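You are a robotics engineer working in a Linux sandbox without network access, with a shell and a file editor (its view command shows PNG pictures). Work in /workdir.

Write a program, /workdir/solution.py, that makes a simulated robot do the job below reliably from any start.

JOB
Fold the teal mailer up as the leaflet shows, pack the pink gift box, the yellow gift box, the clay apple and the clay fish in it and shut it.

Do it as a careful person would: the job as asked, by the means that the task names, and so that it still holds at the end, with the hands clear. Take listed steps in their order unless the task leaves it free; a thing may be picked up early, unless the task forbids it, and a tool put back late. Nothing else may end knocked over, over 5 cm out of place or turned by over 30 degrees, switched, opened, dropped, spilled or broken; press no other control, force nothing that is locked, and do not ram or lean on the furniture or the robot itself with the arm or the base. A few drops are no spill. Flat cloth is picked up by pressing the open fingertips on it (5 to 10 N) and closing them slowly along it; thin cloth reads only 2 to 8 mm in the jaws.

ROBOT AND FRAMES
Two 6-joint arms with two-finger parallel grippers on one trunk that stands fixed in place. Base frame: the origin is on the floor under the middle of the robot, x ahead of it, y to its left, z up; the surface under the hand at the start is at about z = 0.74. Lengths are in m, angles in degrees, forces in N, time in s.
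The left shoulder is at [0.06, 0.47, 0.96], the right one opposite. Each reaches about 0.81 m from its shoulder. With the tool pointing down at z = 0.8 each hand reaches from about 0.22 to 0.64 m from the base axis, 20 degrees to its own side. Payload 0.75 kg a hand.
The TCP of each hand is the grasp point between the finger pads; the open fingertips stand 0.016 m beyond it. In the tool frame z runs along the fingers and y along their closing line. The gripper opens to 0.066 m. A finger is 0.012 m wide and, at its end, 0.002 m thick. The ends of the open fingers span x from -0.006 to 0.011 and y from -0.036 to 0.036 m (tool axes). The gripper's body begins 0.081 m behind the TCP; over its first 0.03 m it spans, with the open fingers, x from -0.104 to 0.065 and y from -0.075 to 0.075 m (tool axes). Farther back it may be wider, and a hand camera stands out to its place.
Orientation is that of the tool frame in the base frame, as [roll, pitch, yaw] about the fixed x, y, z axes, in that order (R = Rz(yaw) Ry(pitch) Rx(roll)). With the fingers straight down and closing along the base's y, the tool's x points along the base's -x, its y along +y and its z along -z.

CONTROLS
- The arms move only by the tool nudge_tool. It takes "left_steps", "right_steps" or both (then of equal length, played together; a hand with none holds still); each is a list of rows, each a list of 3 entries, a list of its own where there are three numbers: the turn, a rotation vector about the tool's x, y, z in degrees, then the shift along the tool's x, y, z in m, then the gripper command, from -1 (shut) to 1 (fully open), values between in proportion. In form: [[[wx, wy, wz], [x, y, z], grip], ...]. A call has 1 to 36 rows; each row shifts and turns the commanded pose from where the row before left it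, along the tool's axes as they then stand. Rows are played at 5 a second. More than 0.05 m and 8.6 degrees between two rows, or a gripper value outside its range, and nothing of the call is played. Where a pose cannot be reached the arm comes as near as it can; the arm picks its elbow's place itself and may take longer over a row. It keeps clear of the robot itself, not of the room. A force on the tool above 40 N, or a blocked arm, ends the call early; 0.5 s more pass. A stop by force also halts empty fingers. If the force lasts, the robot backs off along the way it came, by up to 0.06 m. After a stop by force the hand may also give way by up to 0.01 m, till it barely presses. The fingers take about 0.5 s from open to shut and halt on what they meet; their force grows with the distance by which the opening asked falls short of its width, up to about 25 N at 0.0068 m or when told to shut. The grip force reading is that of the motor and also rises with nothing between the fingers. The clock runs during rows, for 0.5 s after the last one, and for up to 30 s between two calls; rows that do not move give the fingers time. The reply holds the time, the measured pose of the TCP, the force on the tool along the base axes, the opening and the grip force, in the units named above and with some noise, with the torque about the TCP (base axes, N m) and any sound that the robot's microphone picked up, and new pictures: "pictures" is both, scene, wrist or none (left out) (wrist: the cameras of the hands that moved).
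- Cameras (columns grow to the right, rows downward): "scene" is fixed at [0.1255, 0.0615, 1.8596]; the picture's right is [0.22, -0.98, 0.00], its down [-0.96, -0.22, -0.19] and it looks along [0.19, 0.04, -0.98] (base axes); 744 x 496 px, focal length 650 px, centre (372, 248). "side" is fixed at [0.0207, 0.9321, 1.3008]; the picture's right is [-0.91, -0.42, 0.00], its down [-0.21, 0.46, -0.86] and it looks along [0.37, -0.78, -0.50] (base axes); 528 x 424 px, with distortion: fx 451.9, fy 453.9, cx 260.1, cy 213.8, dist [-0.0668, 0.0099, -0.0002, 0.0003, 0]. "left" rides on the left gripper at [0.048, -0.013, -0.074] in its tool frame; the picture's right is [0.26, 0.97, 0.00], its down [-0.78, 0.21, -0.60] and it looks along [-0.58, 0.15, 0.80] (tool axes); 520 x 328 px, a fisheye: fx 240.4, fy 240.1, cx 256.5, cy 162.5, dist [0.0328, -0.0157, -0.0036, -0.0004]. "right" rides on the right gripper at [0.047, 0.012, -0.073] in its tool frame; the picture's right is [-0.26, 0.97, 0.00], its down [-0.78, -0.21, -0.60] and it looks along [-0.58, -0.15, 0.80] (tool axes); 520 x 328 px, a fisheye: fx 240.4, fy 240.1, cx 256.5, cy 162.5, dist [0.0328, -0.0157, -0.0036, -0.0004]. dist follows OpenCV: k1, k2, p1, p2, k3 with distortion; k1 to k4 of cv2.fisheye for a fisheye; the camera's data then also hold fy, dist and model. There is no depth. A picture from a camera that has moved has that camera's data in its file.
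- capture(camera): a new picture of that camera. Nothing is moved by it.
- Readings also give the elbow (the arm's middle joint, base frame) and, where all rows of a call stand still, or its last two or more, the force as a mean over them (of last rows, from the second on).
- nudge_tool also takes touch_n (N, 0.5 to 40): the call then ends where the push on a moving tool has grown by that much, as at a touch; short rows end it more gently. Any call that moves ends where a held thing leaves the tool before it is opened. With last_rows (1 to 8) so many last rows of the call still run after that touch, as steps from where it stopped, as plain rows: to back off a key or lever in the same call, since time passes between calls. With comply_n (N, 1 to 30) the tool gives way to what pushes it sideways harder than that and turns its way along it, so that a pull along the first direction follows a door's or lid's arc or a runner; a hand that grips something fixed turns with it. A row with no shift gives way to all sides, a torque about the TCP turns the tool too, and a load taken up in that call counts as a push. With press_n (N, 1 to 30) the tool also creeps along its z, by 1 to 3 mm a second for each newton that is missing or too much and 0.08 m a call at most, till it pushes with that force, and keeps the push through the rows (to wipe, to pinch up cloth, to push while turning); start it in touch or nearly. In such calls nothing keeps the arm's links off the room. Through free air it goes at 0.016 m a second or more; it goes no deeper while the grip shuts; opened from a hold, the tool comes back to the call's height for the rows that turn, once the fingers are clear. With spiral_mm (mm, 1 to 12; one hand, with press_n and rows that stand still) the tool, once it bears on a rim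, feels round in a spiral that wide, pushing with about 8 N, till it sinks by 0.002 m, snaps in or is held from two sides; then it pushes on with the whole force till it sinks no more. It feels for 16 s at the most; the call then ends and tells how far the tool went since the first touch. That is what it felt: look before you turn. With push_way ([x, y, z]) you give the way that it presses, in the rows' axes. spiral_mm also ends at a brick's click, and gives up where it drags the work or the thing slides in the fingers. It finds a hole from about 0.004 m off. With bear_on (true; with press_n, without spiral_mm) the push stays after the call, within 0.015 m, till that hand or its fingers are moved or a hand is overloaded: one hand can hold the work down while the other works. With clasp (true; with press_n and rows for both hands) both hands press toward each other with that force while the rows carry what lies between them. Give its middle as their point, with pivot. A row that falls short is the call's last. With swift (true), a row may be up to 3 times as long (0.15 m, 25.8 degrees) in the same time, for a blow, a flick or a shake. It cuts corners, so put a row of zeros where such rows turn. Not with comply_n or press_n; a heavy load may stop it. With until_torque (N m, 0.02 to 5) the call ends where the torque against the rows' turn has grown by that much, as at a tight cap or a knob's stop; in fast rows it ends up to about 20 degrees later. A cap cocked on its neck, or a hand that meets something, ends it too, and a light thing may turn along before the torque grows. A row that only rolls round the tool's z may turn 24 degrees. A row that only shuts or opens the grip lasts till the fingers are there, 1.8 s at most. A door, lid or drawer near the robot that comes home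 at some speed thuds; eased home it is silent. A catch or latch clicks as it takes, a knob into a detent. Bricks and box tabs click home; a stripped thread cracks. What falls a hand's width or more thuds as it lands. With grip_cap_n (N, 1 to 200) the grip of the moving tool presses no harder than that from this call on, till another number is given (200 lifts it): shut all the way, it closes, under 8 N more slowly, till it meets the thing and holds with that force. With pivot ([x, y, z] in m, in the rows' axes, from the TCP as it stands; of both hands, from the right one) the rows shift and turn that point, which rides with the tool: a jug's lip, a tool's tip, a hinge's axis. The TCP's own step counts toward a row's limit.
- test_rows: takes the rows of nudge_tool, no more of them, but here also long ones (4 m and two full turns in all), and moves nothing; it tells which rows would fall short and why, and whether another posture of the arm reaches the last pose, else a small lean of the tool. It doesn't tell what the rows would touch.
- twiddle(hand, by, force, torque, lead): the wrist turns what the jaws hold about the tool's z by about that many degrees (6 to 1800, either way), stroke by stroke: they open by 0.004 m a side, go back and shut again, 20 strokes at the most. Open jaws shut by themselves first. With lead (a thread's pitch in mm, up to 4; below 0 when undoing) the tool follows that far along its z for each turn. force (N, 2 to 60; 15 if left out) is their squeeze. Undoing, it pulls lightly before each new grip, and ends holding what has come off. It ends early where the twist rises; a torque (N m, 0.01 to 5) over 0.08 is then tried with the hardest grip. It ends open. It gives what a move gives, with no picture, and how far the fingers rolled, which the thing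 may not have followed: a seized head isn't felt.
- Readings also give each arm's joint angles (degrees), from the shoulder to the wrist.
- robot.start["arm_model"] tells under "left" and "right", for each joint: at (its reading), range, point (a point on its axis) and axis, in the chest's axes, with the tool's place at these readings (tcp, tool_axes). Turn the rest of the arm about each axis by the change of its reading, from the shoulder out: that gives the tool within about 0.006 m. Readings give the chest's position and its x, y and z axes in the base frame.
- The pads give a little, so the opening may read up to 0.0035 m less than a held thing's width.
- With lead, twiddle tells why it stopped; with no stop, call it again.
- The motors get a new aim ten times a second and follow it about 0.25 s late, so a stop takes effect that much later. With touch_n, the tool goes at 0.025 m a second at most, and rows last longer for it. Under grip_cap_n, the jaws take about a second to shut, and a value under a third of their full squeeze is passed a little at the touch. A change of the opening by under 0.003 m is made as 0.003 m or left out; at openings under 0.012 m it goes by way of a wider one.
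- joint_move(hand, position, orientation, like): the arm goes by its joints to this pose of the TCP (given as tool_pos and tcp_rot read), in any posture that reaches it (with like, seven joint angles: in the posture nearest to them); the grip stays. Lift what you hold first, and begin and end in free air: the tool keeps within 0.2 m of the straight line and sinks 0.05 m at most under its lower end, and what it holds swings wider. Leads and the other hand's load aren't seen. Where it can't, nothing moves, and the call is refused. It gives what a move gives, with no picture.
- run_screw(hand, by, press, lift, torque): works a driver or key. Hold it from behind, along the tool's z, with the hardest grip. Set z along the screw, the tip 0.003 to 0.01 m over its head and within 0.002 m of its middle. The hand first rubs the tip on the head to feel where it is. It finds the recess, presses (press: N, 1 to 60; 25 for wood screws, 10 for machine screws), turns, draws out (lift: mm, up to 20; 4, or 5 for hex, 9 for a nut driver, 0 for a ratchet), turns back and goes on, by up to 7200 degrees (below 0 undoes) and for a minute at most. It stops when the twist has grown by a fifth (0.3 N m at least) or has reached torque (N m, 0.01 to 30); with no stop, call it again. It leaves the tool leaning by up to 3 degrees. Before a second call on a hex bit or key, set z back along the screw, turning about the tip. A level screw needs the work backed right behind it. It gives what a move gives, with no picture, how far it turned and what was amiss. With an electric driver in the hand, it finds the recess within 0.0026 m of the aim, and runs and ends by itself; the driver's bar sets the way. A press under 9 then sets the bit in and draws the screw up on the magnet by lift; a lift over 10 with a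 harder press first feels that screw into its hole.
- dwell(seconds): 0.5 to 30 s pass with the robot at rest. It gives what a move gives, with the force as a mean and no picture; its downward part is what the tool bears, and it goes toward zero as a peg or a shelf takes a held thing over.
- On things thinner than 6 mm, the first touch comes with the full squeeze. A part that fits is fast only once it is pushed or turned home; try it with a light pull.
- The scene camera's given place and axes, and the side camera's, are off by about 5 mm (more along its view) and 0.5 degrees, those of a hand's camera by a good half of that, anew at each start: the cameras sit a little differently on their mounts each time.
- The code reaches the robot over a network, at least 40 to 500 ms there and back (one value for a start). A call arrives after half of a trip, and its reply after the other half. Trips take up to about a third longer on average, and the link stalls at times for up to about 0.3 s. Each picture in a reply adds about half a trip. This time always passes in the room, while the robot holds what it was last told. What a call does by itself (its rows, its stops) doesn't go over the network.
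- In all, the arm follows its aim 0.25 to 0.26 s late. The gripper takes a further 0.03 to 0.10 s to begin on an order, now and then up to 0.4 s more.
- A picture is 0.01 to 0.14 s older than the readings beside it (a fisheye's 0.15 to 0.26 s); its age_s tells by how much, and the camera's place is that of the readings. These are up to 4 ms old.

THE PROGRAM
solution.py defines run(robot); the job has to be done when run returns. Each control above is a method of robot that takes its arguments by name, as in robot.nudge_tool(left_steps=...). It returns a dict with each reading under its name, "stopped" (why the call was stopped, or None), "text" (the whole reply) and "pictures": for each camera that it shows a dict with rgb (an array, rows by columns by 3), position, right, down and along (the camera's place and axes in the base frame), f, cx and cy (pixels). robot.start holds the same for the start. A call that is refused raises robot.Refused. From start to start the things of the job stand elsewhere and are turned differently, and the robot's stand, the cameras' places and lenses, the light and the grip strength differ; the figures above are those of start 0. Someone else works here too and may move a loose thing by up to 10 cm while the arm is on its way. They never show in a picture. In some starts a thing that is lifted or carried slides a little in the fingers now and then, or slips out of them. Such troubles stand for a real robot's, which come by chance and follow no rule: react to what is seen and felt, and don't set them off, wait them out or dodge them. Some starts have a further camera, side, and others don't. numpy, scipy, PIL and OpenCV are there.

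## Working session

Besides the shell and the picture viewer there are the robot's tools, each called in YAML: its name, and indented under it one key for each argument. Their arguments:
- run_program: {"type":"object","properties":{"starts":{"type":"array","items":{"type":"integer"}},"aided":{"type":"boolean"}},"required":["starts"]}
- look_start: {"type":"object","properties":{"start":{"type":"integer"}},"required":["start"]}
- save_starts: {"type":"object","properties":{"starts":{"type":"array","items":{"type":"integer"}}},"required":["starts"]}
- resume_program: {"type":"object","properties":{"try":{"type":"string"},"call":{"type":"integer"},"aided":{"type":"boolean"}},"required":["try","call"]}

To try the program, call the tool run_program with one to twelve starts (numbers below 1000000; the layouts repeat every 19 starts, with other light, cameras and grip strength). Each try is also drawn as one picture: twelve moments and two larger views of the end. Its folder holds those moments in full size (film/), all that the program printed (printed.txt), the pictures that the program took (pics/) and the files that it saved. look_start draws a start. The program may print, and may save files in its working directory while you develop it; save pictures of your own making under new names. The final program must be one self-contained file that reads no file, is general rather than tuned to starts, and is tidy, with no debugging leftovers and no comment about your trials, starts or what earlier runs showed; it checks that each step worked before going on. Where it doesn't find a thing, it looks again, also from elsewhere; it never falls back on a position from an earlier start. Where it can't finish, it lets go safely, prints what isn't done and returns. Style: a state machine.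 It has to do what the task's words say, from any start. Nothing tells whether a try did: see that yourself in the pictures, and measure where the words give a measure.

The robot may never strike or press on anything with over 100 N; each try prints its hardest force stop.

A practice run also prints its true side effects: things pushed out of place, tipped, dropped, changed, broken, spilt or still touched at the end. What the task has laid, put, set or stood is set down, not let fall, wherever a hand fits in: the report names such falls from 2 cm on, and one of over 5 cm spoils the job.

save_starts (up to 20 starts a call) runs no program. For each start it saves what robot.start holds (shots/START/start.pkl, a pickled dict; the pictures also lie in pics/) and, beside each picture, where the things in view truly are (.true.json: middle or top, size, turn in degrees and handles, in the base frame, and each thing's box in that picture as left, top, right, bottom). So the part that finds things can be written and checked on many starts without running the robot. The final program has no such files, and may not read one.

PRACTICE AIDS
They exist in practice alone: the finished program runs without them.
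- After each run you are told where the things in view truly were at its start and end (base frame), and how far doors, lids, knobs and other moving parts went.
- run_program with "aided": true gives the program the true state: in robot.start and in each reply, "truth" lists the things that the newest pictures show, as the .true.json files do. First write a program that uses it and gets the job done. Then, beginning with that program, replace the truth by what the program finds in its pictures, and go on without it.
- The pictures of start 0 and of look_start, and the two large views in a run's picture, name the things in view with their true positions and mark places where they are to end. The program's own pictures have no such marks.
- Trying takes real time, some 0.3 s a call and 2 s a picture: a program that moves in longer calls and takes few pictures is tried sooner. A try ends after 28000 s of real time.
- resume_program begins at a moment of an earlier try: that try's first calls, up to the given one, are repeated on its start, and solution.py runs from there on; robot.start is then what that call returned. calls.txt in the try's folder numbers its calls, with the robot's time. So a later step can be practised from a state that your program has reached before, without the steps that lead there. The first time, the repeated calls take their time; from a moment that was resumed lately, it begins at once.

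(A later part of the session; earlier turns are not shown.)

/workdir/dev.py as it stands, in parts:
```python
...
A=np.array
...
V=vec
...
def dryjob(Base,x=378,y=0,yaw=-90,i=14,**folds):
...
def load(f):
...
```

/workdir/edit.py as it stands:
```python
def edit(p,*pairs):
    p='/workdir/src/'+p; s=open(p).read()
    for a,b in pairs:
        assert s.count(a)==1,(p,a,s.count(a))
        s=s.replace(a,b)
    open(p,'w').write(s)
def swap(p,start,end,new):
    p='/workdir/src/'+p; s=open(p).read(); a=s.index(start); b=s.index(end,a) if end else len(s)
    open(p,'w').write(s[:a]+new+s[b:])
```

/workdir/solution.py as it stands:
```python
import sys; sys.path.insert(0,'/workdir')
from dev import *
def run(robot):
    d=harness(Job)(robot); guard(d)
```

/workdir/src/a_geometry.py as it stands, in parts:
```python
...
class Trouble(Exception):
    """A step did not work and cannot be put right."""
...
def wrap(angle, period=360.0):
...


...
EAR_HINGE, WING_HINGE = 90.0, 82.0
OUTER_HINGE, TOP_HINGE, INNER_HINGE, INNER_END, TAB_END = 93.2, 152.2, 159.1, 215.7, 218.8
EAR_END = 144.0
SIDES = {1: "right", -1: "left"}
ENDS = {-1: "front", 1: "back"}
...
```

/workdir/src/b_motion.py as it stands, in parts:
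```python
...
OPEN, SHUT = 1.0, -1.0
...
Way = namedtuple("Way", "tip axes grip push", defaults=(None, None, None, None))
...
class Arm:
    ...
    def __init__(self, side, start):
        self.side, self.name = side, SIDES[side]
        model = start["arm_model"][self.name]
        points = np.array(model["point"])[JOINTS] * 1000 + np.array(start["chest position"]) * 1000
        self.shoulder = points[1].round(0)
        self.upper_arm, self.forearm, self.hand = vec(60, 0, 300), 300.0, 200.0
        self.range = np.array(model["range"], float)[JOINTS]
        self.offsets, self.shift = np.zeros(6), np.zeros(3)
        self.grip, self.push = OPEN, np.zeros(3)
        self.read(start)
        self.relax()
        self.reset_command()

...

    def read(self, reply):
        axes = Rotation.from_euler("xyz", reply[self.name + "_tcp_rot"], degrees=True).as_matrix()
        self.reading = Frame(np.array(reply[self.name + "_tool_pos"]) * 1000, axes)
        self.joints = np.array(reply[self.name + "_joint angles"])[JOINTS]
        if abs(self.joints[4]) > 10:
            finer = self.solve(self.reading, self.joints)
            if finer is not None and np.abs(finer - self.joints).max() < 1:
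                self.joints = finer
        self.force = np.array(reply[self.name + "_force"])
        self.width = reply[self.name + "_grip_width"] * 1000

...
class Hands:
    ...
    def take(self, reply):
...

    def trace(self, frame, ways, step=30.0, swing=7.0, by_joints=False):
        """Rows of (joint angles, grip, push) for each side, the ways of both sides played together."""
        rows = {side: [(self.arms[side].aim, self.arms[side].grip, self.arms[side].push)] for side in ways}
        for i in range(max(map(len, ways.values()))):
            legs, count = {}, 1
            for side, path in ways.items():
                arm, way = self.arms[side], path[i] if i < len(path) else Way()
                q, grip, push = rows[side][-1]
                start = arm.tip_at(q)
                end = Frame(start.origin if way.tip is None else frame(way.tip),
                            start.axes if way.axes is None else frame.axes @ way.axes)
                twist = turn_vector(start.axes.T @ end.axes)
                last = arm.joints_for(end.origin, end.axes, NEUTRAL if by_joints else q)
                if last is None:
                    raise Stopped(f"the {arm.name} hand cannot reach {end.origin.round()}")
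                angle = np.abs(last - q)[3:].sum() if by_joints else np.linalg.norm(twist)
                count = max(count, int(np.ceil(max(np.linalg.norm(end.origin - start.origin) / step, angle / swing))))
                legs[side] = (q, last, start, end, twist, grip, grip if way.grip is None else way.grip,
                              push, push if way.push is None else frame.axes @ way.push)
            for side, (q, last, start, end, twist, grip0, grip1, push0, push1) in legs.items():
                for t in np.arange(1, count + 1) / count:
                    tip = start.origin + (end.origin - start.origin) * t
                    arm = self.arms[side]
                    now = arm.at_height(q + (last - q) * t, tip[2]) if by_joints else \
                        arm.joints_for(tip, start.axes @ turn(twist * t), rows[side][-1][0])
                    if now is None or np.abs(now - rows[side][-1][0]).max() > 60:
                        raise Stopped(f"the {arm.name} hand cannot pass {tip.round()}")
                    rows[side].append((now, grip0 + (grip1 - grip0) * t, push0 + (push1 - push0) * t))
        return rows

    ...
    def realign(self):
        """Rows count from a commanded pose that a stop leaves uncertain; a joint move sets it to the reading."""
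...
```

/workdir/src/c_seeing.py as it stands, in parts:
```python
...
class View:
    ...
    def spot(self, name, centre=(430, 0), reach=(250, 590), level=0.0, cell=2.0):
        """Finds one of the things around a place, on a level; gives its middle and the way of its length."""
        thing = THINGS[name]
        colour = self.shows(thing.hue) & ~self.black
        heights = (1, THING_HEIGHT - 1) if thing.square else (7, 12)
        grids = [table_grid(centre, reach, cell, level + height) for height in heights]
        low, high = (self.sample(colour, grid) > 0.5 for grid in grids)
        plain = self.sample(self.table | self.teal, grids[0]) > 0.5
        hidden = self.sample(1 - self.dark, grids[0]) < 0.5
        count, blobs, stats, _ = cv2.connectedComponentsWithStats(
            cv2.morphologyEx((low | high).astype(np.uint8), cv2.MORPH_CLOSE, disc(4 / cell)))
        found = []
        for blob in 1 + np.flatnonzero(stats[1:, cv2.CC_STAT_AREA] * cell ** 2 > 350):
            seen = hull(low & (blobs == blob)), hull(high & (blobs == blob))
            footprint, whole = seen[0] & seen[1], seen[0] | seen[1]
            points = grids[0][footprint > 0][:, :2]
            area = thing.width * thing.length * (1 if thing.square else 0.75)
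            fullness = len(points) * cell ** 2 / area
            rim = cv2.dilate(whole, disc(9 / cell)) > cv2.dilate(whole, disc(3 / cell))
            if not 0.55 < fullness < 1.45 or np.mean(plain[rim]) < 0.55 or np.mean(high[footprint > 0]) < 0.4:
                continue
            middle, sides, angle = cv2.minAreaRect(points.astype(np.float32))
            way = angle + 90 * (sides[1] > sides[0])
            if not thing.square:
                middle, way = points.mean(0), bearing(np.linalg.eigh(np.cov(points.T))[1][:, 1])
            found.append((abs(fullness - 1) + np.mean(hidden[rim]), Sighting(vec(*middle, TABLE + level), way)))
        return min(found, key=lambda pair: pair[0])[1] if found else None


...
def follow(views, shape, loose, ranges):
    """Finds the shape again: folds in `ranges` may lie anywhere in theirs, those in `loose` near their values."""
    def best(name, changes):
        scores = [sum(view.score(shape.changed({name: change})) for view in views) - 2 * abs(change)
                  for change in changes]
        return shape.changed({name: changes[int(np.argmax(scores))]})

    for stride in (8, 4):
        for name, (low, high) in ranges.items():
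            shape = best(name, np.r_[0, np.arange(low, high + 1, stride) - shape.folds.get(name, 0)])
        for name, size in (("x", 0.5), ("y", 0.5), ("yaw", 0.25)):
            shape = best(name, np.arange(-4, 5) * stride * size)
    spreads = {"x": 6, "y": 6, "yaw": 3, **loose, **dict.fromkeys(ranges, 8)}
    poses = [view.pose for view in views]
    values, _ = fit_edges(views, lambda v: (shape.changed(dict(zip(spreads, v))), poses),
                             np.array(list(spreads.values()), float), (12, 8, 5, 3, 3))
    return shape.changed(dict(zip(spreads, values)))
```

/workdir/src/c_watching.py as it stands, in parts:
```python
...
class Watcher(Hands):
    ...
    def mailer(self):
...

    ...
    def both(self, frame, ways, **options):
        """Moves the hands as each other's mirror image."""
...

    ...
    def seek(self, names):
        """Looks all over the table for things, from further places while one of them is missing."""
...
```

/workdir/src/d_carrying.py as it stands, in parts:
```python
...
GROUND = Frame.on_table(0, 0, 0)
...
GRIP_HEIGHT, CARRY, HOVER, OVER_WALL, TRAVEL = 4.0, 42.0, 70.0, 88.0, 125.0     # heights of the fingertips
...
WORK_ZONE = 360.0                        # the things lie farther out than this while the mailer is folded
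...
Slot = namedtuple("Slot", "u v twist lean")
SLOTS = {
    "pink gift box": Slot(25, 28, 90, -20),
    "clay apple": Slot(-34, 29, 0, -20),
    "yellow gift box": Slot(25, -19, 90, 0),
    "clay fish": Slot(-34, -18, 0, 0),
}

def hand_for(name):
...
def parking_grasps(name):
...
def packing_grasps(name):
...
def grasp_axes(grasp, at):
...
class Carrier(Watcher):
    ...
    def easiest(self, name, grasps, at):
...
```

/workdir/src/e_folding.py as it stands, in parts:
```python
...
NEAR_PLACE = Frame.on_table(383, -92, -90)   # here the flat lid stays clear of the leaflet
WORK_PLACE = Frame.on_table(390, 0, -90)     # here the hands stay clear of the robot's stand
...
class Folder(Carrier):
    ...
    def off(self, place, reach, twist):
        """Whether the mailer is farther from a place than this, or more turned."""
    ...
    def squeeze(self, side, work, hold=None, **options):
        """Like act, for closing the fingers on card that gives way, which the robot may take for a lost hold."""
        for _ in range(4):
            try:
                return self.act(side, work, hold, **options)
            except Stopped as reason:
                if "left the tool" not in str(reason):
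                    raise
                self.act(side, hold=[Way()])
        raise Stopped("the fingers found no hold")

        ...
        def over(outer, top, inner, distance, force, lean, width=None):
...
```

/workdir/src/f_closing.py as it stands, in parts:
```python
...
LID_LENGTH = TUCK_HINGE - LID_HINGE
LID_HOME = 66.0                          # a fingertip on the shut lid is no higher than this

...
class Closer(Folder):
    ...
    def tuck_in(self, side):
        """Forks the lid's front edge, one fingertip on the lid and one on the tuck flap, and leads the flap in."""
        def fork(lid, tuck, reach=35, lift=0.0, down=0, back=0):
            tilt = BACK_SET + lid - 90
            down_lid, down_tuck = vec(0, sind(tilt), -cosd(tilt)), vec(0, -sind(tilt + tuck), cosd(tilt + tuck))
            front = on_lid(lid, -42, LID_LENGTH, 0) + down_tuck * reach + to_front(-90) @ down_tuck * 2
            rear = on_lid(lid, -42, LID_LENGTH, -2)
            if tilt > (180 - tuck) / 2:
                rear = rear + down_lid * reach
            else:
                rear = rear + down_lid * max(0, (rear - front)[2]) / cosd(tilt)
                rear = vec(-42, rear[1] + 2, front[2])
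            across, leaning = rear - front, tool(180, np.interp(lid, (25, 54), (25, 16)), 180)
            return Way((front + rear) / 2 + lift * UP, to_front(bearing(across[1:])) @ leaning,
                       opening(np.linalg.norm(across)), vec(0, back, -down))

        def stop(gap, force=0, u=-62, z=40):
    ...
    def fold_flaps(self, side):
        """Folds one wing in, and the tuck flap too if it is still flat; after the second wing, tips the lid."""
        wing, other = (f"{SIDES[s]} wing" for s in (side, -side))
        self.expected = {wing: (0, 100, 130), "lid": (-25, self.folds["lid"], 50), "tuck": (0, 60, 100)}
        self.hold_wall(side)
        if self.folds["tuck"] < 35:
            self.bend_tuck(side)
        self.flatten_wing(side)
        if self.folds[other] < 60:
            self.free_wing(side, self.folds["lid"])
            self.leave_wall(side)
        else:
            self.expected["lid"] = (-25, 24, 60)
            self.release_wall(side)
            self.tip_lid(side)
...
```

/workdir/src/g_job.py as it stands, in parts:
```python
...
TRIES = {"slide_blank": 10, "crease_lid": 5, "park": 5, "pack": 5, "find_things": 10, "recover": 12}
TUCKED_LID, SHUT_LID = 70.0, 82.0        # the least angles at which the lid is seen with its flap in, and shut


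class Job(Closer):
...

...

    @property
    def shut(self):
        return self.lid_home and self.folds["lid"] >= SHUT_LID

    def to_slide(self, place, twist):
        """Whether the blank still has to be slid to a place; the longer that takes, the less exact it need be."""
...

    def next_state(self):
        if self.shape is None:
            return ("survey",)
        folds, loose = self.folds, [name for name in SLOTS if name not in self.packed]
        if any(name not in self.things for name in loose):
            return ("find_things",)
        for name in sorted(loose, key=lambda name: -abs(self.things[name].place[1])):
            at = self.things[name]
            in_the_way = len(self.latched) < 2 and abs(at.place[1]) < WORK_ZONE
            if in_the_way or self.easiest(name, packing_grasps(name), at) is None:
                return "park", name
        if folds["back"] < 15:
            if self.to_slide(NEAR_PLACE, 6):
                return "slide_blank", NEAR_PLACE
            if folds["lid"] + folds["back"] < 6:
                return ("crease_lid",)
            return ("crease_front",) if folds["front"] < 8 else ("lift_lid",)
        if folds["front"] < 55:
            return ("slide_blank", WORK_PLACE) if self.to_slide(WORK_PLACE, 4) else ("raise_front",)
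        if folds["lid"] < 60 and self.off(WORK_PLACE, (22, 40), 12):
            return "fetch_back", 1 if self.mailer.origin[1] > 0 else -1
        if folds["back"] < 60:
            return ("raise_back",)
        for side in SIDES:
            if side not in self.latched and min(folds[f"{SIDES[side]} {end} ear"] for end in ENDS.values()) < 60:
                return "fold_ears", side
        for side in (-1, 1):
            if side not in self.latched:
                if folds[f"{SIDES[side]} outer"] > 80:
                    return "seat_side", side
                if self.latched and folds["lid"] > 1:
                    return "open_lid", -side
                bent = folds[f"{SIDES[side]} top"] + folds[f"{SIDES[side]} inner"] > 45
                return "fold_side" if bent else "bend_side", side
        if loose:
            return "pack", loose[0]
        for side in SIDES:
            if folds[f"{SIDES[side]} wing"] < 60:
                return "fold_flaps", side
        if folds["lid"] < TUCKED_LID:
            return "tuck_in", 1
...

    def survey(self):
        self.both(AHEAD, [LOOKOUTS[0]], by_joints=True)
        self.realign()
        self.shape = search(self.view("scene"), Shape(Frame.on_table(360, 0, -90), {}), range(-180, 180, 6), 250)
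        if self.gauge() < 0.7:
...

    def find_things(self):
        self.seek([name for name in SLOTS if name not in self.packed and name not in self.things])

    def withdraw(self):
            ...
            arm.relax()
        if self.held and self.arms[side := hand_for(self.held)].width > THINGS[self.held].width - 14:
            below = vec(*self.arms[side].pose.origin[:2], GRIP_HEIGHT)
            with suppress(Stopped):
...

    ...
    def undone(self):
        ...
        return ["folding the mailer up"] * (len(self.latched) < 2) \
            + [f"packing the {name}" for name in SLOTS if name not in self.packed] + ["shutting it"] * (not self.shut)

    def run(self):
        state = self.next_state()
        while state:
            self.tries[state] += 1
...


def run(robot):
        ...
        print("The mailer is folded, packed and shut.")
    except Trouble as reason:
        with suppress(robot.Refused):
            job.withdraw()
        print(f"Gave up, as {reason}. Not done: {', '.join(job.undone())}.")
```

View /workdir/runs/084_start14/film.png

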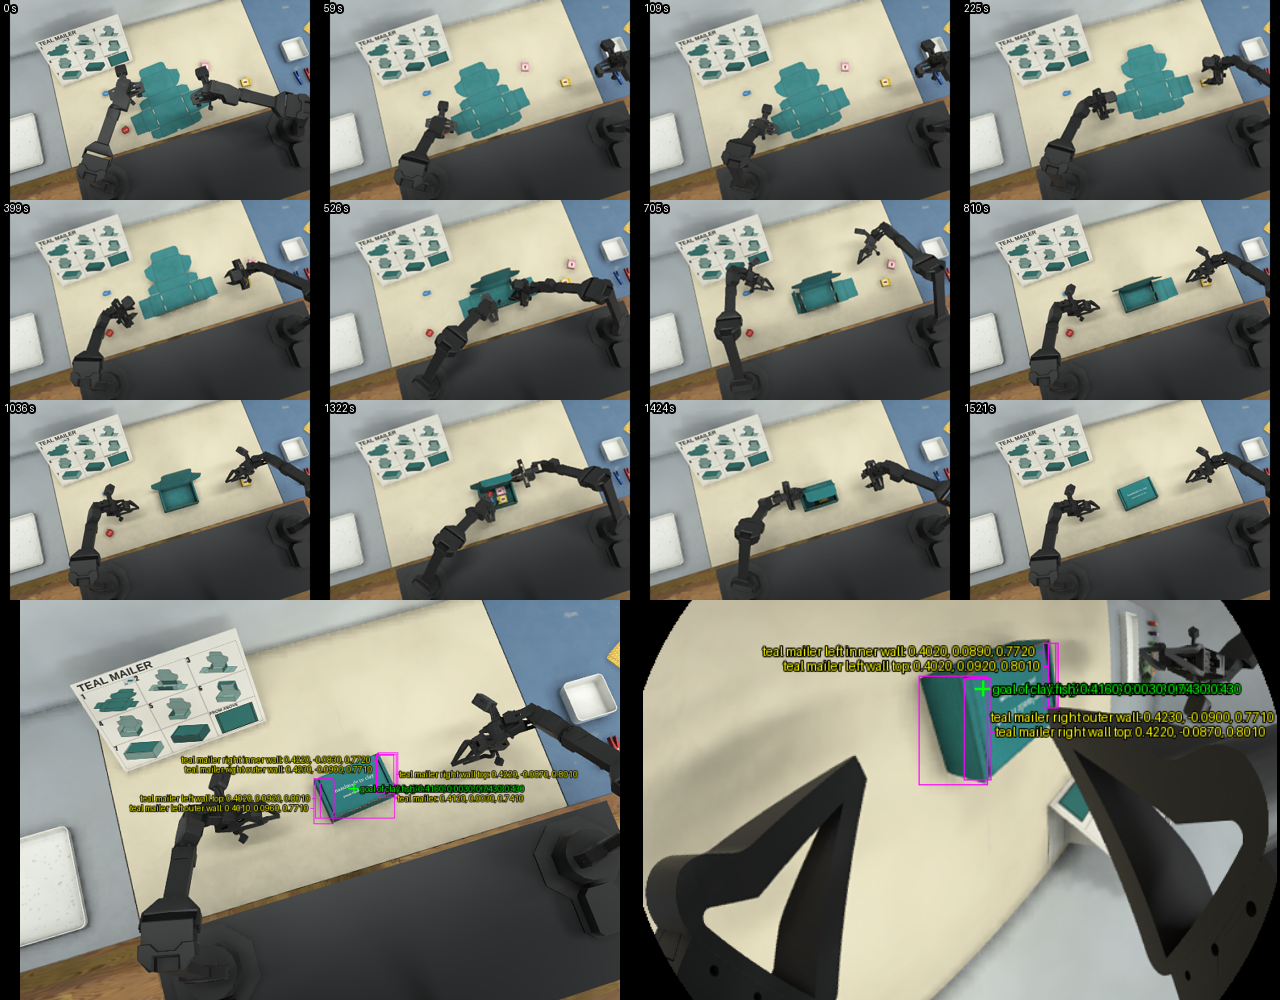

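```bash
cd /workdir && for s in 11 14; do echo "# $s"; grep -a -B9 -A14 "PRINT" runs/084_start$s/log.txt | cut -c1-175; done
```

```text
# 11
435 LOOK pack:164 390 2 -89.6 K=87 F=91 lbe=90 lfe=90 li=90 lo=90 lt=90 L=-2 rbe=90 rfe=90 ri=90 ro=90 rt=90 rw=11 mis0.07 
      TRUE M[392, 4, 741] y-89 t0 lfe=90 li=92 lo=90 lt=87 lw=-1 rfe=90 ri=91 ro=90 rt=88 rw=8 t=1093
435 ===== ('pack', 'clay fish') t=1093
436 hover:89 L[420,373,125] e[-1,1,0] F[-1,0,-2] w66  
437 hover:90 L[421,372,69] e[0,0,-1] F[0,1,-3] w66  
439 pick:105 L[419,374,14] e[0,0,0] F[0,1,-1] w66  
440 pick:108 L[418,375,4] e[-1,1,0] F[2,-1,-2] w66  
441 pick:109 L[419,375,4] e[0,0,0] F[5,-2,0] w28  
442 pick:112 L[420,374,44] e[0,0,0] F[0,0,0] w8 ['stopped in row 7 (left hand): the held thing left the tool; the commanded pose is now the measured one'] STOPPED
PRINT pack was interrupted: stopped in row 7 (left hand): the held thing left the tool; the commanded pose is now the measured one
RECOVER
443 withdraw:89 R[360,-237,183] e[0,1,1] F[2,1,-2] w65 L[420,374,44] e[-1,0,0] F[4,-1,-2] w22  
444 withdraw:95 R[365,-288,232] e[-2,1,2] F[-2,0,-1] w65  
445 withdraw:95 R[365,-288,232] e[-1,1,2] F[-1,0,0] w65  
446 withdraw:95 L[421,373,116] e[1,-1,2] F[6,-1,0] w22  
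447 withdraw:95 L[419,373,127] e[-1,-1,2] F[-5,1,-1] w22  
448 recover:100 R[239,-29,181] e[-1,1,1] F[0,4,-1] w65 L[-239,-29,181] e[1,1,1] F[0,1,-2] w66  
453 LOOK recover:100 390 3 -89.6 K=87 F=91 lbe=90 lfe=90 li=90 lo=90 lt=90 lw=2 L=-2 rbe=90 rfe=90 ri=90 ro=90 rt=90 rw=11 mis0.08 
      TRUE M[392, 4, 741] y-89 t0 lfe=90 li=92 lo=90 lt=87 lw=-1 rfe=90 ri=91 ro=90 rt=88 rw=8 t=1126
453 ===== ('find_things',) t=1126
454 seek:140 R[479,308,240] e[-1,-2,0] F[0,-2,-2] w65 L[-480,309,240] e[0,-1,0] F[0,1,0] w66  
455 FOUND clay fish ([420.0, 378.0], 81) ([419.0, 383.0, 750.0], -9) uv [-376.0, 32.0]
455 ===== ('pack', 'clay fish') t=1131
456 hover:89 L[419,378,123] e[-1,0,-2] F[-2,1,-2] w66  
# 14
28 FOUND yellow gift box ([368.0, -391.0], 90) ([371.0, -387.0, 749.0], -4)
28 FOUND clay fish ([537.0, 370.0], 89) ([536.0, 374.0, 750.0], 1)
28 ===== ('park', 'clay apple') t=54
29 hover:89 L[309,325,123] e[0,0,-2] F[3,-2,-2] w66  
30 hover:90 L[307,326,69] e[-1,1,-1] F[2,-2,-3] w66  
32 pick:105 L[309,323,13] e[0,-1,-1] F[-1,1,-2] w66  
33 pick:108 L[309,324,2] e[0,0,-2] F[1,0,-4] w66  
34 pick:109 L[309,324,3] e[0,0,-1] F[0,0,0] w42  
35 pick:112 L[311,323,44] e[0,0,0] F[-2,1,2] w35 ['stopped in row 7 (left hand): the held thing left the tool; the commanded pose is now the measured one'] STOPPED
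PRINT park was interrupted: stopped in row 7 (left hand): the held thing left the tool; the commanded pose is now the measured one
RECOVER
36 withdraw:85 L[311,324,19] e[0,0,0] F[-2,0,4] w14 ["stopped in row 7 (left hand): the force on the tool changed by as much as was asked; the commanded pose now lies on the r
37 withdraw:89 R[309,-478,243] e[0,0,0] F[0,1,-1] w66 L[311,323,19] e[0,-1,0] F[0,0,0] w28  
38 withdraw:95 R[306,-477,313] e[-2,1,0] F[-1,1,0] w66  
39 withdraw:95 R[306,-477,313] e[-2,1,0] F[-2,0,-1] w66  
40 withdraw:95 L[310,323,91] e[-1,0,1] F[0,0,0] w28  
41 withdraw:95 L[310,323,128] e[-1,0,3] F[-3,2,1] w28  
42 recover:100 R[240,-29,179] e[0,1,-1] F[-2,3,0] w66 L[-238,-30,180] e[2,0,0] F[0,4,-2] w64  
47 LOOK recover:100 339 61 -83.9  mis0.00 
      TRUE M[339, 64, 741] y-83 t0  t=89
47 ===== ('find_things',) t=89
48 seek:140 R[478,307,240] e[-2,-3,0] F[0,-1,2] w66 L[-481,308,240] e[-1,-2,0] F[0,-3,-2] w64  
49 FOUND clay apple ([308.0, 325.0], 90) ([307.0, 327.0, 749.0], -83)
49 ===== ('park', 'clay apple') t=95
```

```bash
cd /workdir && grep -a -A12 "===== ('crease_lid'" runs/084_start12/log.txt | cut -c1-150; grep -ah "crease_lid:142" runs/084*/log.txt | cut -c1-90;  grep -ah "LOOK crease_lid" runs/084*/log.txt | cut -c1-90
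```

```text
77 ===== ('crease_lid',) t=172
78 crease_lid:138 R[240,-19,132] e[0,1,2] F[-1,0,0] w66 L[-242,-19,128] e[-2,1,-2] F[0,-2,-3] w50  
79 crease_lid:139 R[106,190,76] e[2,-3,-1] F[1,-7,-1] w66  
80 crease_lid:140 L[3,-27,102] e[-2,-1,3] F[-3,-2,1] w50  
81 crease_lid:140 R[105,191,8] e[1,-2,1] F[3,-6,7] w65 L[2,-20,16] e[-3,0,1] F[-6,-5,0] w50  
82 crease_lid:140 L[4,-19,8] e[-1,1,4] F[0,1,9] w50  
83 crease_lid:140 L[4,-19,8] e[0,0,0] F[7,3,23] w50  
84 crease_lid:141 R[106,186,7] e[4,2,1] F[4,3,2] w66 L[4,-19,8] e[-1,0,0] F[-3,-6,26] w50  
86 crease_lid:142 R[81,134,92] e[-20,-20,-9] F[0,-2,-1] w66  
87 crease_lid:143 R[107,194,113] e[0,-3,-6] F[1,-5,-2] w66 L[3,-19,8] e[-1,0,0] F[0,0,20] w50  
88 crease_lid:144 R[239,-21,131] e[-1,-1,1] F[-1,0,1] w66 L[-237,-20,133] e[3,0,3] F[1,3,-1] w50  
89 crease_lid:145 R[234,84,150] e[-1,-1,0] F[1,-4,-1] w66 L[-236,85,151] e[-1,0,1] F[-2,-3,0] w66  
92 crease_lid:145 R[239,-29,180] e[-1,1,0] F[0,1,-1] w66 L[-240,-28,181] e[0,2,1] F[0,-2,-2] w66  
--
95 ===== ('crease_lid',) t=221
96 crease_lid:138 R[241,-19,131] e[1,1,1] F[0,-5,0] w66 L[-241,-20,129] e[-1,0,-1] F[1,2,0] w50  
97 crease_lid:139 R[104,193,75] e[0,0,-1] F[1,-8,0] w66  
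98 crease_lid:140 L[4,-24,100] e[-1,2,1] F[0,1,1] w50  
99 crease_lid:140 R[105,192,8] e[0,-1,1] F[2,-5,7] w66 L[3,-21,13] e[-2,-1,-2] F[-5,-4,0] w50  
100 crease_lid:140 L[6,-18,8] e[1,2,4] F[-4,-3,10] w50  
101 crease_lid:140 L[6,-18,8] e[0,0,0] F[3,1,24] w50  
102 crease_lid:141 R[103,185,8] e[1,1,1] F[4,7,5] w66 L[6,-18,8] e[0,0,0] F[1,-4,22] w50  
104 crease_lid:142 R[102,147,90] e[1,-7,-11] F[3,5,0] w66  
105 crease_lid:143 R[107,196,115] e[-1,-1,-4] F[2,-3,-1] w66 L[6,-18,8] e[-1,0,0] F[4,1,20] w50  
106 crease_lid:144 R[238,-20,129] e[-2,0,-1] F[0,-6,0] w66 L[-239,-22,131] e[1,-2,1] F[1,3,0] w50  
107 crease_lid:145 R[235,85,148] e[0,0,-2] F[0,-4,-1] w66 L[-235,84,151] e[0,-1,1] F[0,-1,0] w65  
110 crease_lid:145 R[239,-29,178] e[-1,1,-2] F[0,-3,-1] w66 L[-241,-30,180] e[-1,0,0] F[-1,-2,-1] w65  
91 crease_lid:142 R[103,151,95] e[2,-3,-6] F[4,1,1] w66  
86 crease_lid:142 R[81,134,92] e[-20,-20,-9] F[0,-2,-1] w66  
104 crease_lid:142 R[102,147,90] e[1,-7,-11] F[3,5,0] w66  
97 crease_lid:142 R[104,149,95] e[2,-5,-7] F[6,0,1] w66  
85 crease_lid:142 R[103,150,95] e[2,-3,-6] F[2,8,1] w66  
95 crease_lid:142 R[81,135,93] e[-20,-19,-8] F[-2,6,-1] w66  
110 crease_lid:142 R[102,149,95] e[0,-5,-6] F[2,6,0] w66  
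106 crease_lid:142 R[101,148,94] e[0,-6,-7] F[2,7,2] w66  
106 crease_lid:142 R[103,150,94] e[1,-4,-7] F[5,3,0] w66  
109 crease_lid:142 R[103,148,95] e[2,-6,-6] F[3,5,1] w66  
100 LOOK crease_lid:145 388 -93 -91.0 L=10 mis0.00 
95 LOOK crease_lid:145 378 -95 -90.0 L=6 mis0.00 
113 LOOK crease_lid:145 378 -96 -90.3 L=13 rw=3 T=-2 mis0.00 
106 LOOK crease_lid:145 390 -93 -90.6 L=10 rw=-2 mis0.00 
94 LOOK crease_lid:145 388 -90 -89.9 L=13 rw=2 T=-2 mis0.00 
104 LOOK crease_lid:145 393 -94 -88.4 L=8 mis0.00 
119 LOOK crease_lid:145 389 -92 -92.8 L=8 rw=2 T=-2 mis0.00 
115 LOOK crease_lid:145 375 -80 -89.5 L=9 mis0.00 
115 LOOK crease_lid:145 389 -93 -91.9 K=-2 L=11 mis0.00 
118 LOOK crease_lid:145 390 -85 -91.7 L=10 mis0.00 
```

```bash
cd /workdir && for r in runs/08[124]*; do n=$(grep -ac "hover:89\|hover:88" $r/log.txt); m=$(grep -acE "===== \('(park|pack)" $r/log.txt); echo -n "$(basename $r):$n/$m "; done; echo; grep -a -m1 -B3 -A12 "PRINT" runs/082_start7/log.txt | cut -c1-150; cat runs/084_start14/printed.txt | head; ls runs/084_start14 | tr '\n' ' ' | cut -c1-400; du -sh runs; df -h /workdir | tail -1
```

```text
081_start0:2/2 081_start1:8/8 081_start2:8/8 081_start4:9/7 081_start6:7/8 081_start7:4/4 082_start0:7/7 082_start10:7/7 082_start3:6/6 082_start6:7/7 082_start7:10/8 082_start8:8/8 084_start11:8/8 084_start12:6/6 084_start14:7/7 084_start15:6/6 084_start16:8/7 084_start17:9/8 084_start18:8/8 084_start5:8/8 084_start9:7/7 
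cal026.pkl calls.txt film film.png hist.pkl log.txt look047.pkl look088.pkl look106.pkl look124.pkl look141.pkl look150.pkl look168.pkl look185.pkl look210.pkl look234.pkl look260.pkl look297.pkl look318.pkl look345.pkl look378.pkl look400.pkl look421.pkl look442.pkl look463.pkl look500.pkl look532.pkl look560.pkl pics printed.txt solution.py 
3.8G	runs
/dev/vda        252G  5.3G   76G   7% /
```

```bash
cd /workdir && ls shots | wc -l; cat > t28.py <<'EOF'
"""layout ranges, and the map of places from which a thing can be taken"""
from dev import *
P={}
for i in range(19):
    T={}
    for f in glob.glob('/workdir/shots/%d/pics/*.true.json'%i):
        j=json.load(open(f)); j=j if isinstance(j,list) else j.get('things',j)
        for t in j: T[t['name']]=t
    for n in list(THINGS)+['teal mailer']:
        if n in T: P.setdefault(n,[]).append((*np.round(A(T[n]['centre'][:2])*1e3),round(T[n]['yaw'])))
for n,p in P.items(): p=A(p); print(n,len(p),p.min(0),p.max(0))
print(sorted(int(wrap(p[2]+90)) for p in P['teal mailer']))
d=dryjob(Job,378,0,-90)
for n in('pink gift box','clay fish','clay apple'):
    print(n); s=hand_for(n)
    for x in range(700,159,-40):
        print('%3d'%x,''.join('%x'%sum(d.easiest(n,parking_grasps(n),Sighting(V(x,-s*y,740),h)) is not None for h in range(0,180,30)) for y in range(-160,601,40)))
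EOF
python3 t28.py
```

```text
19
pink gift box 19 [ 247. -484. -160.] [ 525. -170.  158.]
yellow gift box 19 [ 246. -387. -174.] [ 644. -113.  118.]
clay fish 19 [ 266.  101. -173.] [538. 474. 175.]
clay apple 19 [ 236.  138. -147.] [549. 473. 139.]
teal mailer 19 [ 274. -133. -148.] [415. 160. 170.]
[-100, -58, -49, -30, -28, -21, -21, -20, -18, -6, -5, 0, 6, 7, 16, 24, 25, 37, 67]
pink gift box
700 00000000024466666666
660 00000002666666666666
620 00000046666666666666
580 00000466666666666666
540 00004666666666666666
500 00046666666666666666
460 00466666666666666666
420 02666666666666666666
380 06666666666666666666
340 46666666666666666666
300 26666666666666666666
260 02466666666666666666
220 00246666666666666666
180 00022222222222222222
clay fish
700 00000000034456655566
660 00000003556666666666
620 00000045566666666666
580 00000456666666666666
540 00004666666666666666
500 00046666666666666666
460 00456666666666666666
420 03566666666666666666
380 05566666666666666666
340 45666666666666666666
300 35666666666666666666
260 03456666666666666666
220 00345555555555555555
180 00033333333333333333
clay apple
700 00000000066666666666
660 00000006666666666666
620 00000066666666666666
580 00000666666666666666
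540 00006666666666666666
500 00066666666666666666
460 00666666666666666666
420 06666666666666666666
380 06666666666666666666
340 66666666666666666666
300 66666666666666666666
260 06666666666666666666
220 00666666666666666666
180 00066666666666666666
```

```bash
cd /workdir && cat > /tmp/e3.py <<'EOF'
import sys; sys.path.insert(0,'/workdir')
from edit import *
edit('d_carrying.py',
("""    "clay apple": Slot(-34, 29, 0, -20),
    "yellow gift box": Slot(25, -19, 90, 0),
""","""    "yellow gift box": Slot(25, -19, 90, 0),
    "clay apple": Slot(-34, 29, 0, -20),
"""))
edit('b_motion.py',
("""    def trace(self, frame""","""    @property
    def lost_hold(self):
        return "left the tool" in str(self.reply.get("stopped"))

    def trace(self, frame"""))
edit('e_folding.py',
("""            except Stopped as reason:
                if "left the tool" not in str(reason):
""","""            except Stopped:
                if not self.lost_hold:
"""))
edit('g_job.py',
("""        self.both(AHEAD, [LOOKOUTS[0]], by_joints=True)
        self.realign()
""","""        \"\"\"Finds the flat blank and calibrates by it; each new attempt has the hands somewhere else.\"\"\"
        self.both(AHEAD, [LOOKOUTS[self.tries["survey",] - 1]], by_joints=True)
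        self.realign()
"""),
("""        if self.held and self.arms[side := hand_for(self.held)].width > THINGS[self.held].width - 14:
            below""","""        if self.held and not self.lost_hold:
            side = hand_for(self.held)
            below"""),
("""    except Trouble as reason:
        with suppress(robot.Refused):
""","""    except Exception as reason:
        with suppress(Stopped, robot.Refused):
"""),
("""print(f"Gave up, as {reason}. Not done""","""print(f"Gave up: {reason}. Not done"""))
EOF
python3 /tmp/e3.py; ./bk; ./mk; sed -n '/^def run/,$p' solution.py; python3 -m pyflakes solution.py 2>&1 | head; awk 'length>120' solution.py | wc -l
```

```text
next run 85
1648 lines
def run(robot):
    job = Job(robot)
    try:
        job.run()
        print("The mailer is folded, packed and shut.")
    except Exception as reason:
        with suppress(Stopped, robot.Refused):
            job.withdraw()
        print(f"Gave up: {reason}. Not done: {', '.join(job.undone())}.")
python3.13: No module named pyflakes
3
```

run_program:
  starts: [19,20]

```text
start 19: the program ran to its end; ended at 1383 s after 553 calls; force stops 0; side effects: none; picture: runs/085_start19/film.png
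truly, at the start (base frame, m): teal mailer middle [0.28, 0.13, 0.741], turned -118.0 degrees; pink gift box middle [0.339, -0.322, 0.749], turned 116.0 degrees; teal mailer inside top [0.284, 0.128, 0.743], turned -118.0 degrees; yellow gift box middle [0.466, -0.186, 0.749], turned -135.0 degrees; clay apple middle [0.237, 0.473, 0.749], turned 124.0 degrees; clay fish middle [0.394, 0.474, 0.75], turned -27.0 degrees; teal mailer right back ear middle [0.303, -0.014, 0.741], turned to 0.0 degrees (shut 90.0, open 0.0); teal mailer right wall top middle [0.208, -0.008, 0.741], turned to 0.0 degrees (shut 90.0, open 0.0); teal mailer right outer wall middle [0.223, 0.021, 0.741], turned to -0.0 degrees (shut 90.0, open 0.0); teal mailer right inner wall middle [0.192, -0.036, 0.741], turned to 0.0 degrees (shut 90.0, open 0.0); teal mailer right lid wing middle [0.388, -0.044, 0.741], turned to 0.0 degrees (shut 90.0, open 0.0); teal mailer left inner wall middle [0.368, 0.296, 0.741], turned to 0.0 degrees (shut 90.0, open 0.0); teal mailer back wall middle [0.359, 0.088, 0.741], turned to -0.0 degrees (shut 90.0, open 0.0); teal mailer left wall top middle [0.353, 0.268, 0.741], turned to 0.0 degrees (shut 90.0, open 0.0); teal mailer left outer wall middle [0.338, 0.239, 0.741], turned to -0.0 degrees (shut 90.0, open 0.0); teal mailer right front ear middle [0.149, 0.068, 0.741], turned to -0.0 degrees (shut 90.0, open 0.0)
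truly, at the end (base frame, m): teal mailer middle [0.4, 0.003, 0.741], turned -76.0 degrees; pink gift box middle [0.442, -0.023, 0.752], turned -166.0 degrees; teal mailer inside top [0.404, 0.004, 0.743], turned -76.0 degrees; yellow gift box middle [0.394, -0.031, 0.752], turned 12.0 degrees; clay apple middle [0.422, 0.044, 0.752], turned -52.0 degrees; clay fish middle [0.375, 0.033, 0.753], turned 100.0 degrees; teal mailer left wall top middle [0.379, 0.09, 0.801], turned to 88.3 degrees (shut 90.0, open 0.0); teal mailer right wall top middle [0.422, -0.085, 0.801], turned to 85.8 degrees (shut 90.0, open 0.0); teal mailer left outer wall middle [0.378, 0.093, 0.771], turned to 89.5 degrees (shut 90.0, open 0.0); teal mailer left back ear middle [0.41, 0.098, 0.769], turned to 89.5 degrees (shut 90.0, open 0.0); teal mailer left inner wall middle [0.38, 0.086, 0.772], turned to 91.0 degrees (shut 90.0, open 0.0); teal mailer left lid wing middle [0.382, 0.077, 0.777], turned to 103.2 degrees (shut 90.0, open 0.0); teal mailer left front ear middle [0.346, 0.082, 0.77], turned to 89.5 degrees (shut 90.0, open 0.0); teal mailer right outer wall middle [0.423, -0.088, 0.771], turned to 89.5 degrees (shut 90.0, open 0.0); teal mailer right inner wall middle [0.421, -0.081, 0.772], turned to 93.5 degrees (shut 90.0, open 0.0); teal mailer right lid wing middle [0.419, -0.072, 0.777], turned to 102.5 degrees (shut 90.0, open 0.0)
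truly, parts that move: teal mailer right back ear turns from 90 (shut) to 0 (open) degrees: 0 at the start, -1.2 to 151.7 on the way, 89.5 at the end; teal mailer right wall top turns from 90 (shut) to 0 (open) degrees: 0 at the start, 0 to 112.5 on the way, 85.8 at the end; teal mailer right outer wall turns from 90 (shut) to 0 (open) degrees: -0 at the start, -0 to 90 on the way, 89.5 at the end; teal mailer right inner wall turns from 90 (shut) to 0 (open) degrees: 0 at the start, 0 to 109.4 on the way, 93.5 at the end; teal mailer right lid wing turns from 90 (shut) to 0 (open) degrees: 0 at the start, -23.3 to 172 on the way, 102.5 at the end; teal mailer left inner wall turns from 90 (shut) to 0 (open) degrees: 0 at the start, 0 to 109.8 on the way, 91 at the end; teal mailer back wall turns from 90 (shut) to 0 (open) degrees: -0 at the start, -0.4 to 91.3 on the way, 90.8 at the end; teal mailer left wall top turns from 90 (shut) to 0 (open) degrees: 0 at the start, 0 to 95.8 on the way, 88.3 at the end
The mailer is folded, packed and shut.

start 20: the program ran to its end; ended at 1573 s after 584 calls; force stops 0; side effects: none; picture: runs/085_start20/film.png
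truly, at the start (base frame, m): teal mailer middle [0.312, -0.005, 0.741], turned -74.0 degrees; pink gift box middle [0.491, -0.186, 0.749], turned -25.0 degrees; teal mailer inside top [0.315, -0.004, 0.743], turned -74.0 degrees; yellow gift box middle [0.315, -0.309, 0.749], turned -174.0 degrees; clay apple middle [0.486, 0.245, 0.749], turned 130.0 degrees; clay fish middle [0.306, 0.339, 0.75], turned -48.0 degrees; teal mailer right outer wall middle [0.345, -0.124, 0.741], turned to -0.0 degrees (shut 90.0, open 0.0); teal mailer right wall top middle [0.355, -0.155, 0.741], turned to 0.0 degrees (shut 90.0, open 0.0); teal mailer right front ear middle [0.26, -0.141, 0.741], turned to -0.0 degrees (shut 90.0, open 0.0); teal mailer right inner wall middle [0.363, -0.186, 0.741], turned to 0.0 degrees (shut 90.0, open 0.0); teal mailer right back ear middle [0.427, -0.093, 0.741], turned to 0.0 degrees (shut 90.0, open 0.0); teal mailer left back ear middle [0.363, 0.13, 0.741], turned to 0.0 degrees (shut 90.0, open 0.0); teal mailer left outer wall middle [0.278, 0.113, 0.741], turned to -0.0 degrees (shut 90.0, open 0.0); teal mailer left wall top middle [0.268, 0.144, 0.741], turned to 0.0 degrees (shut 90.0, open 0.0); teal mailer left inner wall middle [0.26, 0.175, 0.741], turned to 0.0 degrees (shut 90.0, open 0.0); teal mailer front wall middle [0.227, -0.03, 0.741], turned to 0.0 degrees (shut 90.0, open 0.0)
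truly, at the end (base frame, m): teal mailer middle [0.406, -0.003, 0.741], turned -82.0 degrees; pink gift box middle [0.435, -0.03, 0.752], turned 8.0 degrees; teal mailer inside top [0.41, -0.003, 0.743], turned -82.0 degrees; yellow gift box middle [0.389, -0.032, 0.752], turned 8.0 degrees; clay apple middle [0.432, 0.038, 0.752], turned 9.0 degrees; clay fish middle [0.381, 0.029, 0.753], turned 95.0 degrees; teal mailer left wall top middle [0.393, 0.086, 0.8], turned to 92.8 degrees (shut 90.0, open 0.0); teal mailer right wall top middle [0.419, -0.092, 0.801], turned to 84.6 degrees (shut 90.0, open 0.0); teal mailer left outer wall middle [0.392, 0.089, 0.771], turned to 89.5 degrees (shut 90.0, open 0.0); teal mailer right front ear middle [0.386, -0.097, 0.77], turned to 89.5 degrees (shut 90.0, open 0.0); teal mailer left inner wall middle [0.393, 0.082, 0.771], turned to 86.5 degrees (shut 90.0, open 0.0); teal mailer left front ear middle [0.36, 0.081, 0.77], turned to 89.5 degrees (shut 90.0, open 0.0); teal mailer left back ear middle [0.425, 0.091, 0.769], turned to 89.5 degrees (shut 90.0, open 0.0); teal mailer left lid wing middle [0.395, 0.073, 0.777], turned to 103.2 degrees (shut 90.0, open 0.0); teal mailer right outer wall middle [0.42, -0.096, 0.771], turned to 89.6 degrees (shut 90.0, open 0.0); teal mailer right inner wall middle [0.419, -0.089, 0.772], turned to 94.7 degrees (shut 90.0, open 0.0)
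truly, parts that move: teal mailer right outer wall turns from 90 (shut) to 0 (open) degrees: -0 at the start, -0 to 90.4 on the way, 89.6 at the end; teal mailer right wall top turns from 90 (shut) to 0 (open) degrees: 0 at the start, 0 to 113.6 on the way, 84.6 at the end; teal mailer right front ear turns from 90 (shut) to 0 (open) degrees: -0 at the start, -2.2 to 146 on the way, 89.5 at the end; teal mailer right inner wall turns from 90 (shut) to 0 (open) degrees: 0 at the start, 0 to 109.2 on the way, 94.7 at the end; teal mailer right back ear turns from 90 (shut) to 0 (open) degrees: 0 at the start, -1.2 to 150.9 on the way, 89.5 at the end; teal mailer left back ear turns from 90 (shut) to 0 (open) degrees: 0 at the start, -8.1 to 153.1 on the way, 89.5 at the end; teal mailer left outer wall turns from 90 (shut) to 0 (open) degrees: -0 at the start, -0 to 90.4 on the way, 89.5 at the end; teal mailer left wall top turns from 90 (shut) to 0 (open) degrees: 0 at the start, 0 to 98.7 on the way, 92.8 at the end
park was interrupted: the clay apple is not in the fingers
The mailer is folded, packed and shut.
```

```bash
cd /workdir; cp solution.py solution_085.py; awk 'length>120{print FILENAME":"FNR": "$0}' src/*.py; cat > unused.py <<'EOF'
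import ast,re,collections
s=open('/workdir/solution.py').read(); t=ast.parse(s); words=collections.Counter(re.findall(r'\w+',s))
names=set()
for n in ast.walk(t):
    if isinstance(n,(ast.FunctionDef,ast.ClassDef)): names.add(n.name)
    if isinstance(n,ast.Name) and isinstance(n.ctx,ast.Store): names.add(n.id)
    if isinstance(n,ast.Attribute) and isinstance(n.ctx,ast.Store): names.add(n.attr)
    if isinstance(n,ast.alias): names.add(n.asname or n.name)
print('used once:',sorted(n for n in names if words[n]<2))
for f in ast.walk(t):
    if isinstance(f,ast.FunctionDef):
        L={x.id for x in ast.walk(f) if isinstance(x,ast.Name) and isinstance(x.ctx,ast.Load)}
        S={x.id for x in ast.walk(f) if isinstance(x,ast.Name) and isinstance(x.ctx,ast.Store)}|{a.arg for a in f.args.args}
        if S-L-{'_','self'}: print(f.name,S-L-{'_','self'})
print('no doc:',[f.name for f in ast.walk(t) if isinstance(f,(ast.FunctionDef,ast.ClassDef)) and not ast.get_docstring(f) and f.end_lineno-f.lineno>7])
EOF
python3 unused.py; grep -ah "LOOK fold_flaps" runs/084*/log.txt | grep -oE " (lw|L|rw|T)=[-0-9]+|^[0-9]+" | tr '\n' ' ' | sed -E 's/  +/ /g; s/ ([0-9]{3}) /\n\1 /g' | paste - -
```

```text
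src/d_carrying.py:89:             self.go(GROUND, {side: [Way(over(before, TRAVEL), grasp_axes(grasp, before), OPEN, NO_PUSH)]}, by_joints=True)
src/e_folding.py:160:         self.act(1, [behind_wing(angle, u, 0, 8, -1) for angle, u in ((40, 98), (25, 106), (12, 125), (10, 175))], step=15)
src/f_closing.py:110:         self.squeeze(side, [fork(54, angle, down=3, back=force) for angle, force in ((80, 2), (95, 4), (108, 4), (120, 4))],
used once: ['TAB_END', '__matmul__']
spot {'count'}
no doc: ['run', '__init__', 'read', '__init__', 'next_state', 'run', 'fork']
514 L=-4 rw=106 T=60	546 lw=104 L=23 rw=105 T=59
515 L=-4 rw=107 T=60	547 lw=108 L=22 rw=106 T=60
500 L=-4 rw=105 T=61	532 lw=105 L=22 rw=104 T=60
492 L=-6 rw=106 T=60	524 lw=111 L=22 rw=106 T=59
498 L=-7 rw=107 T=63	530 lw=105 L=22 rw=107 T=62
525 L=-6 rw=106 T=61	557 lw=104 L=22 rw=106 T=60
516 lw=-2 L=-5 rw=107 T=60	548 lw=104 L=22 rw=106 T=59
521 L=-2 rw=106 T=59	553 lw=104 L=24 rw=105 T=57
517 L=-5 rw=107 T=62	549 lw=106 L=22 rw=107 T=60 
```

```bash
cd /workdir && cat > /tmp/e4.py <<'EOF'
import sys; sys.path.insert(0,'/workdir')
from edit import *
edit('a_geometry.py',("OUTER_HINGE, TOP_HINGE, INNER_HINGE, INNER_END, TAB_END = 93.2, 152.2, 159.1, 215.7, 218.8","OUTER_HINGE, TOP_HINGE, INNER_HINGE, INNER_END = 93.2, 152.2, 159.1, 215.7"))
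edit('c_seeing.py',("count, blobs, stats, _ = cv2","_, blobs, stats, _ = cv2"),
("""np.array(list(spreads.values()), float), (12, 8, 5, 3, 3))""","""np.array(list(spreads.values()), float), (12, 8, 5, 3, 3))"""),
("""poses),
                             np.array(""","""poses),
                          np.array("""))
edit('b_motion.py',("""    def read(self, reply):
""","""    def read(self, reply):
        \"\"\"Takes a reply's readings; the tool's pose gives the joint angles more finely than they are listed.\"\"\"
"""),
("""        self.force = np.array(reply[self.name + "_force"])
""","""        self.force = np.array(reply[self.name + "_force"])
"""))
edit('d_carrying.py',("""            self.go(GROUND, {side: [Way(over(before, TRAVEL), grasp_axes(grasp, before), OPEN, NO_PUSH)]}, by_joints=True)
""","""            above = Way(over(before, TRAVEL), grasp_axes(grasp, before), OPEN, NO_PUSH)
            self.go(GROUND, {side: [above]}, by_joints=True)
"""))
edit('e_folding.py',("""((40, 98), (25, 106), (12, 125), (10, 175))], step=15)""","""((40, 98), (25, 106), (12, 125), (10, 175))],
                 step=15)"""))
edit('f_closing.py',("""        self.squeeze(side, [fork(54, angle, down=3, back=force) for angle, force in ((80, 2), (95, 4), (108, 4), (120, 4))],
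                     [stop(0, force) for force in (2, 4, 4, 4)], step=4, swing=4)
""","""        bending = ((80, 2), (95, 4), (108, 4), (120, 4))
        self.squeeze(side, [fork(54, angle, down=3, back=force) for angle, force in bending],
                     [stop(0, force) for _, force in bending], step=4, swing=4)
"""),
("""        def fork(lid, tuck, reach=35, lift=0.0, down=0, back=0):
""","""        def fork(lid, tuck, reach=35, lift=0.0, down=0, back=0):
"""),
("""flap in.\"\"\"
        def fork""","""flap in.

        The other hand stands behind the back wall as a stop, so that the mailer does not slide away.
        \"\"\"
        def fork"""),
("""LID_HOME = 66.0 ""","""BENT_TUCK, BENT_WING = 35.0, 60.0         # the least angles at which these count as folded
LID_HOME = 66.0 """),
("""self.folds["tuck"] < 35:""","""self.folds["tuck"] < BENT_TUCK:"""),
("""self.folds[other] < 60:""","""self.folds[other] < BENT_WING:"""))
swap('g_job.py','    def next_state(self):','    def survey(self):','''    def next_state(self):
        """The state to enter, as a method's name and its arguments; None once the job is done."""
        if self.shape is None:
            return ("survey",)
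        return self.next_clearing() or self.next_wall() or self.next_side() or self.next_packing() \\
            or self.next_closing()

    def next_clearing(self):
        """Each loose thing has to be known, out of the way of the folding, and easy to take."""
        if any(name not in self.things for name in self.loose):
            return ("find_things",)
        for name in sorted(self.loose, key=lambda name: -abs(self.things[name].place[1])):
            at = self.things[name]
            in_the_way = len(self.latched) < 2 and abs(at.place[1]) < WORK_ZONE
            if in_the_way or self.easiest(name, packing_grasps(name), at) is None:
                return "park", name
        return None

    def next_wall(self):
        """The front and back walls are creased, each crease leaving a gap for the next, and stood up."""
        folds = self.folds
        if folds["back"] < 15:
            if self.to_slide(NEAR_PLACE, 6):
                return "slide_blank", NEAR_PLACE
            if folds["lid"] + folds["back"] < 6:
                return ("crease_lid",)
            return ("crease_front",) if folds["front"] < 8 else ("lift_lid",)
        if folds["front"] < 55:
            return ("slide_blank", WORK_PLACE) if self.to_slide(WORK_PLACE, 4) else ("raise_front",)
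        if folds["lid"] < 60 and self.off(WORK_PLACE, (22, 40), 12):
            return "fetch_back", 1 if self.mailer.origin[1] > 0 else -1
        return ("raise_back",) if folds["back"] < 60 else None

    def next_side(self):
        """The ears go in, and then each side wall is rolled over them until its tabs click."""
        folds = self.folds
        for side, name in SIDES.items():
            if side not in self.latched and min(folds[f"{name} {end} ear"] for end in ENDS.values()) < 60:
                return "fold_ears", side
        for side, name in reversed(SIDES.items()):
            if side not in self.latched:
                if folds[f"{name} outer"] > 80:
                    return "seat_side", side
                if self.latched and folds["lid"] > 1:
                    return "open_lid", -side
                return "fold_side" if folds[f"{name} top"] + folds[f"{name} inner"] > 45 else "bend_side", side
        return None

    def next_packing(self):
        return ("pack", self.loose[0]) if self.loose else None

    def next_closing(self):
        """The lid's flaps are folded, led into the mailer, and the lid is pressed home."""
        folds = self.folds
        for side, name in SIDES.items():
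            if folds[f"{name} wing"] < BENT_WING:
                return "fold_flaps", side
        if folds["lid"] < TIPPED_LID or folds["tuck"] < BENT_TUCK:
            return "fold_flaps", -1
        if folds["lid"] < TUCKED_LID:
            return "tuck_in", 1
        return None if self.shut else ("press_lid", 1)

''')
edit('g_job.py',
("""TUCKED_LID, SHUT_LID = 70.0, 82.0        # the least angles at which the lid is seen with its flap in, and shut
""","""TIPPED_LID, TUCKED_LID, SHUT_LID = 10.0, 70.0, 82.0     # the least angles that the lid shows at these stages
"""),
("""    @property
    def shut(self):""","""    @property
    def loose(self):
        return [name for name in SLOTS if name not in self.packed]

    @property
    def shut(self):"""),
("""self.seek([name for name in SLOTS if name not in self.packed and name not in self.things])""","""self.seek([name for name in self.loose if name not in self.things])"""),
("""[f"packing the {name}" for name in SLOTS if name not in self.packed]""","""[f"packing the {name}" for name in self.loose]"""),
("""    def run(self):
""","""    def run(self):
        \"\"\"Goes from state to state; one that is cut short leads to `recover`, one that keeps failing to Trouble.\"\"\"
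"""))
EOF
python3 /tmp/e4.py; grep -n "\.force" src/*.py; ./mk; python3 unused.py; awk 'length>120' solution.py | wc -l; cp full.py solution.py; ./bk
```

```text
src/b_motion.py:100:        self.force = np.array(reply[self.name + "_force"])
1681 lines
used once: ['__matmul__']
no doc: ['run', '__init__', '__init__', 'fork']
0
next run 86
```

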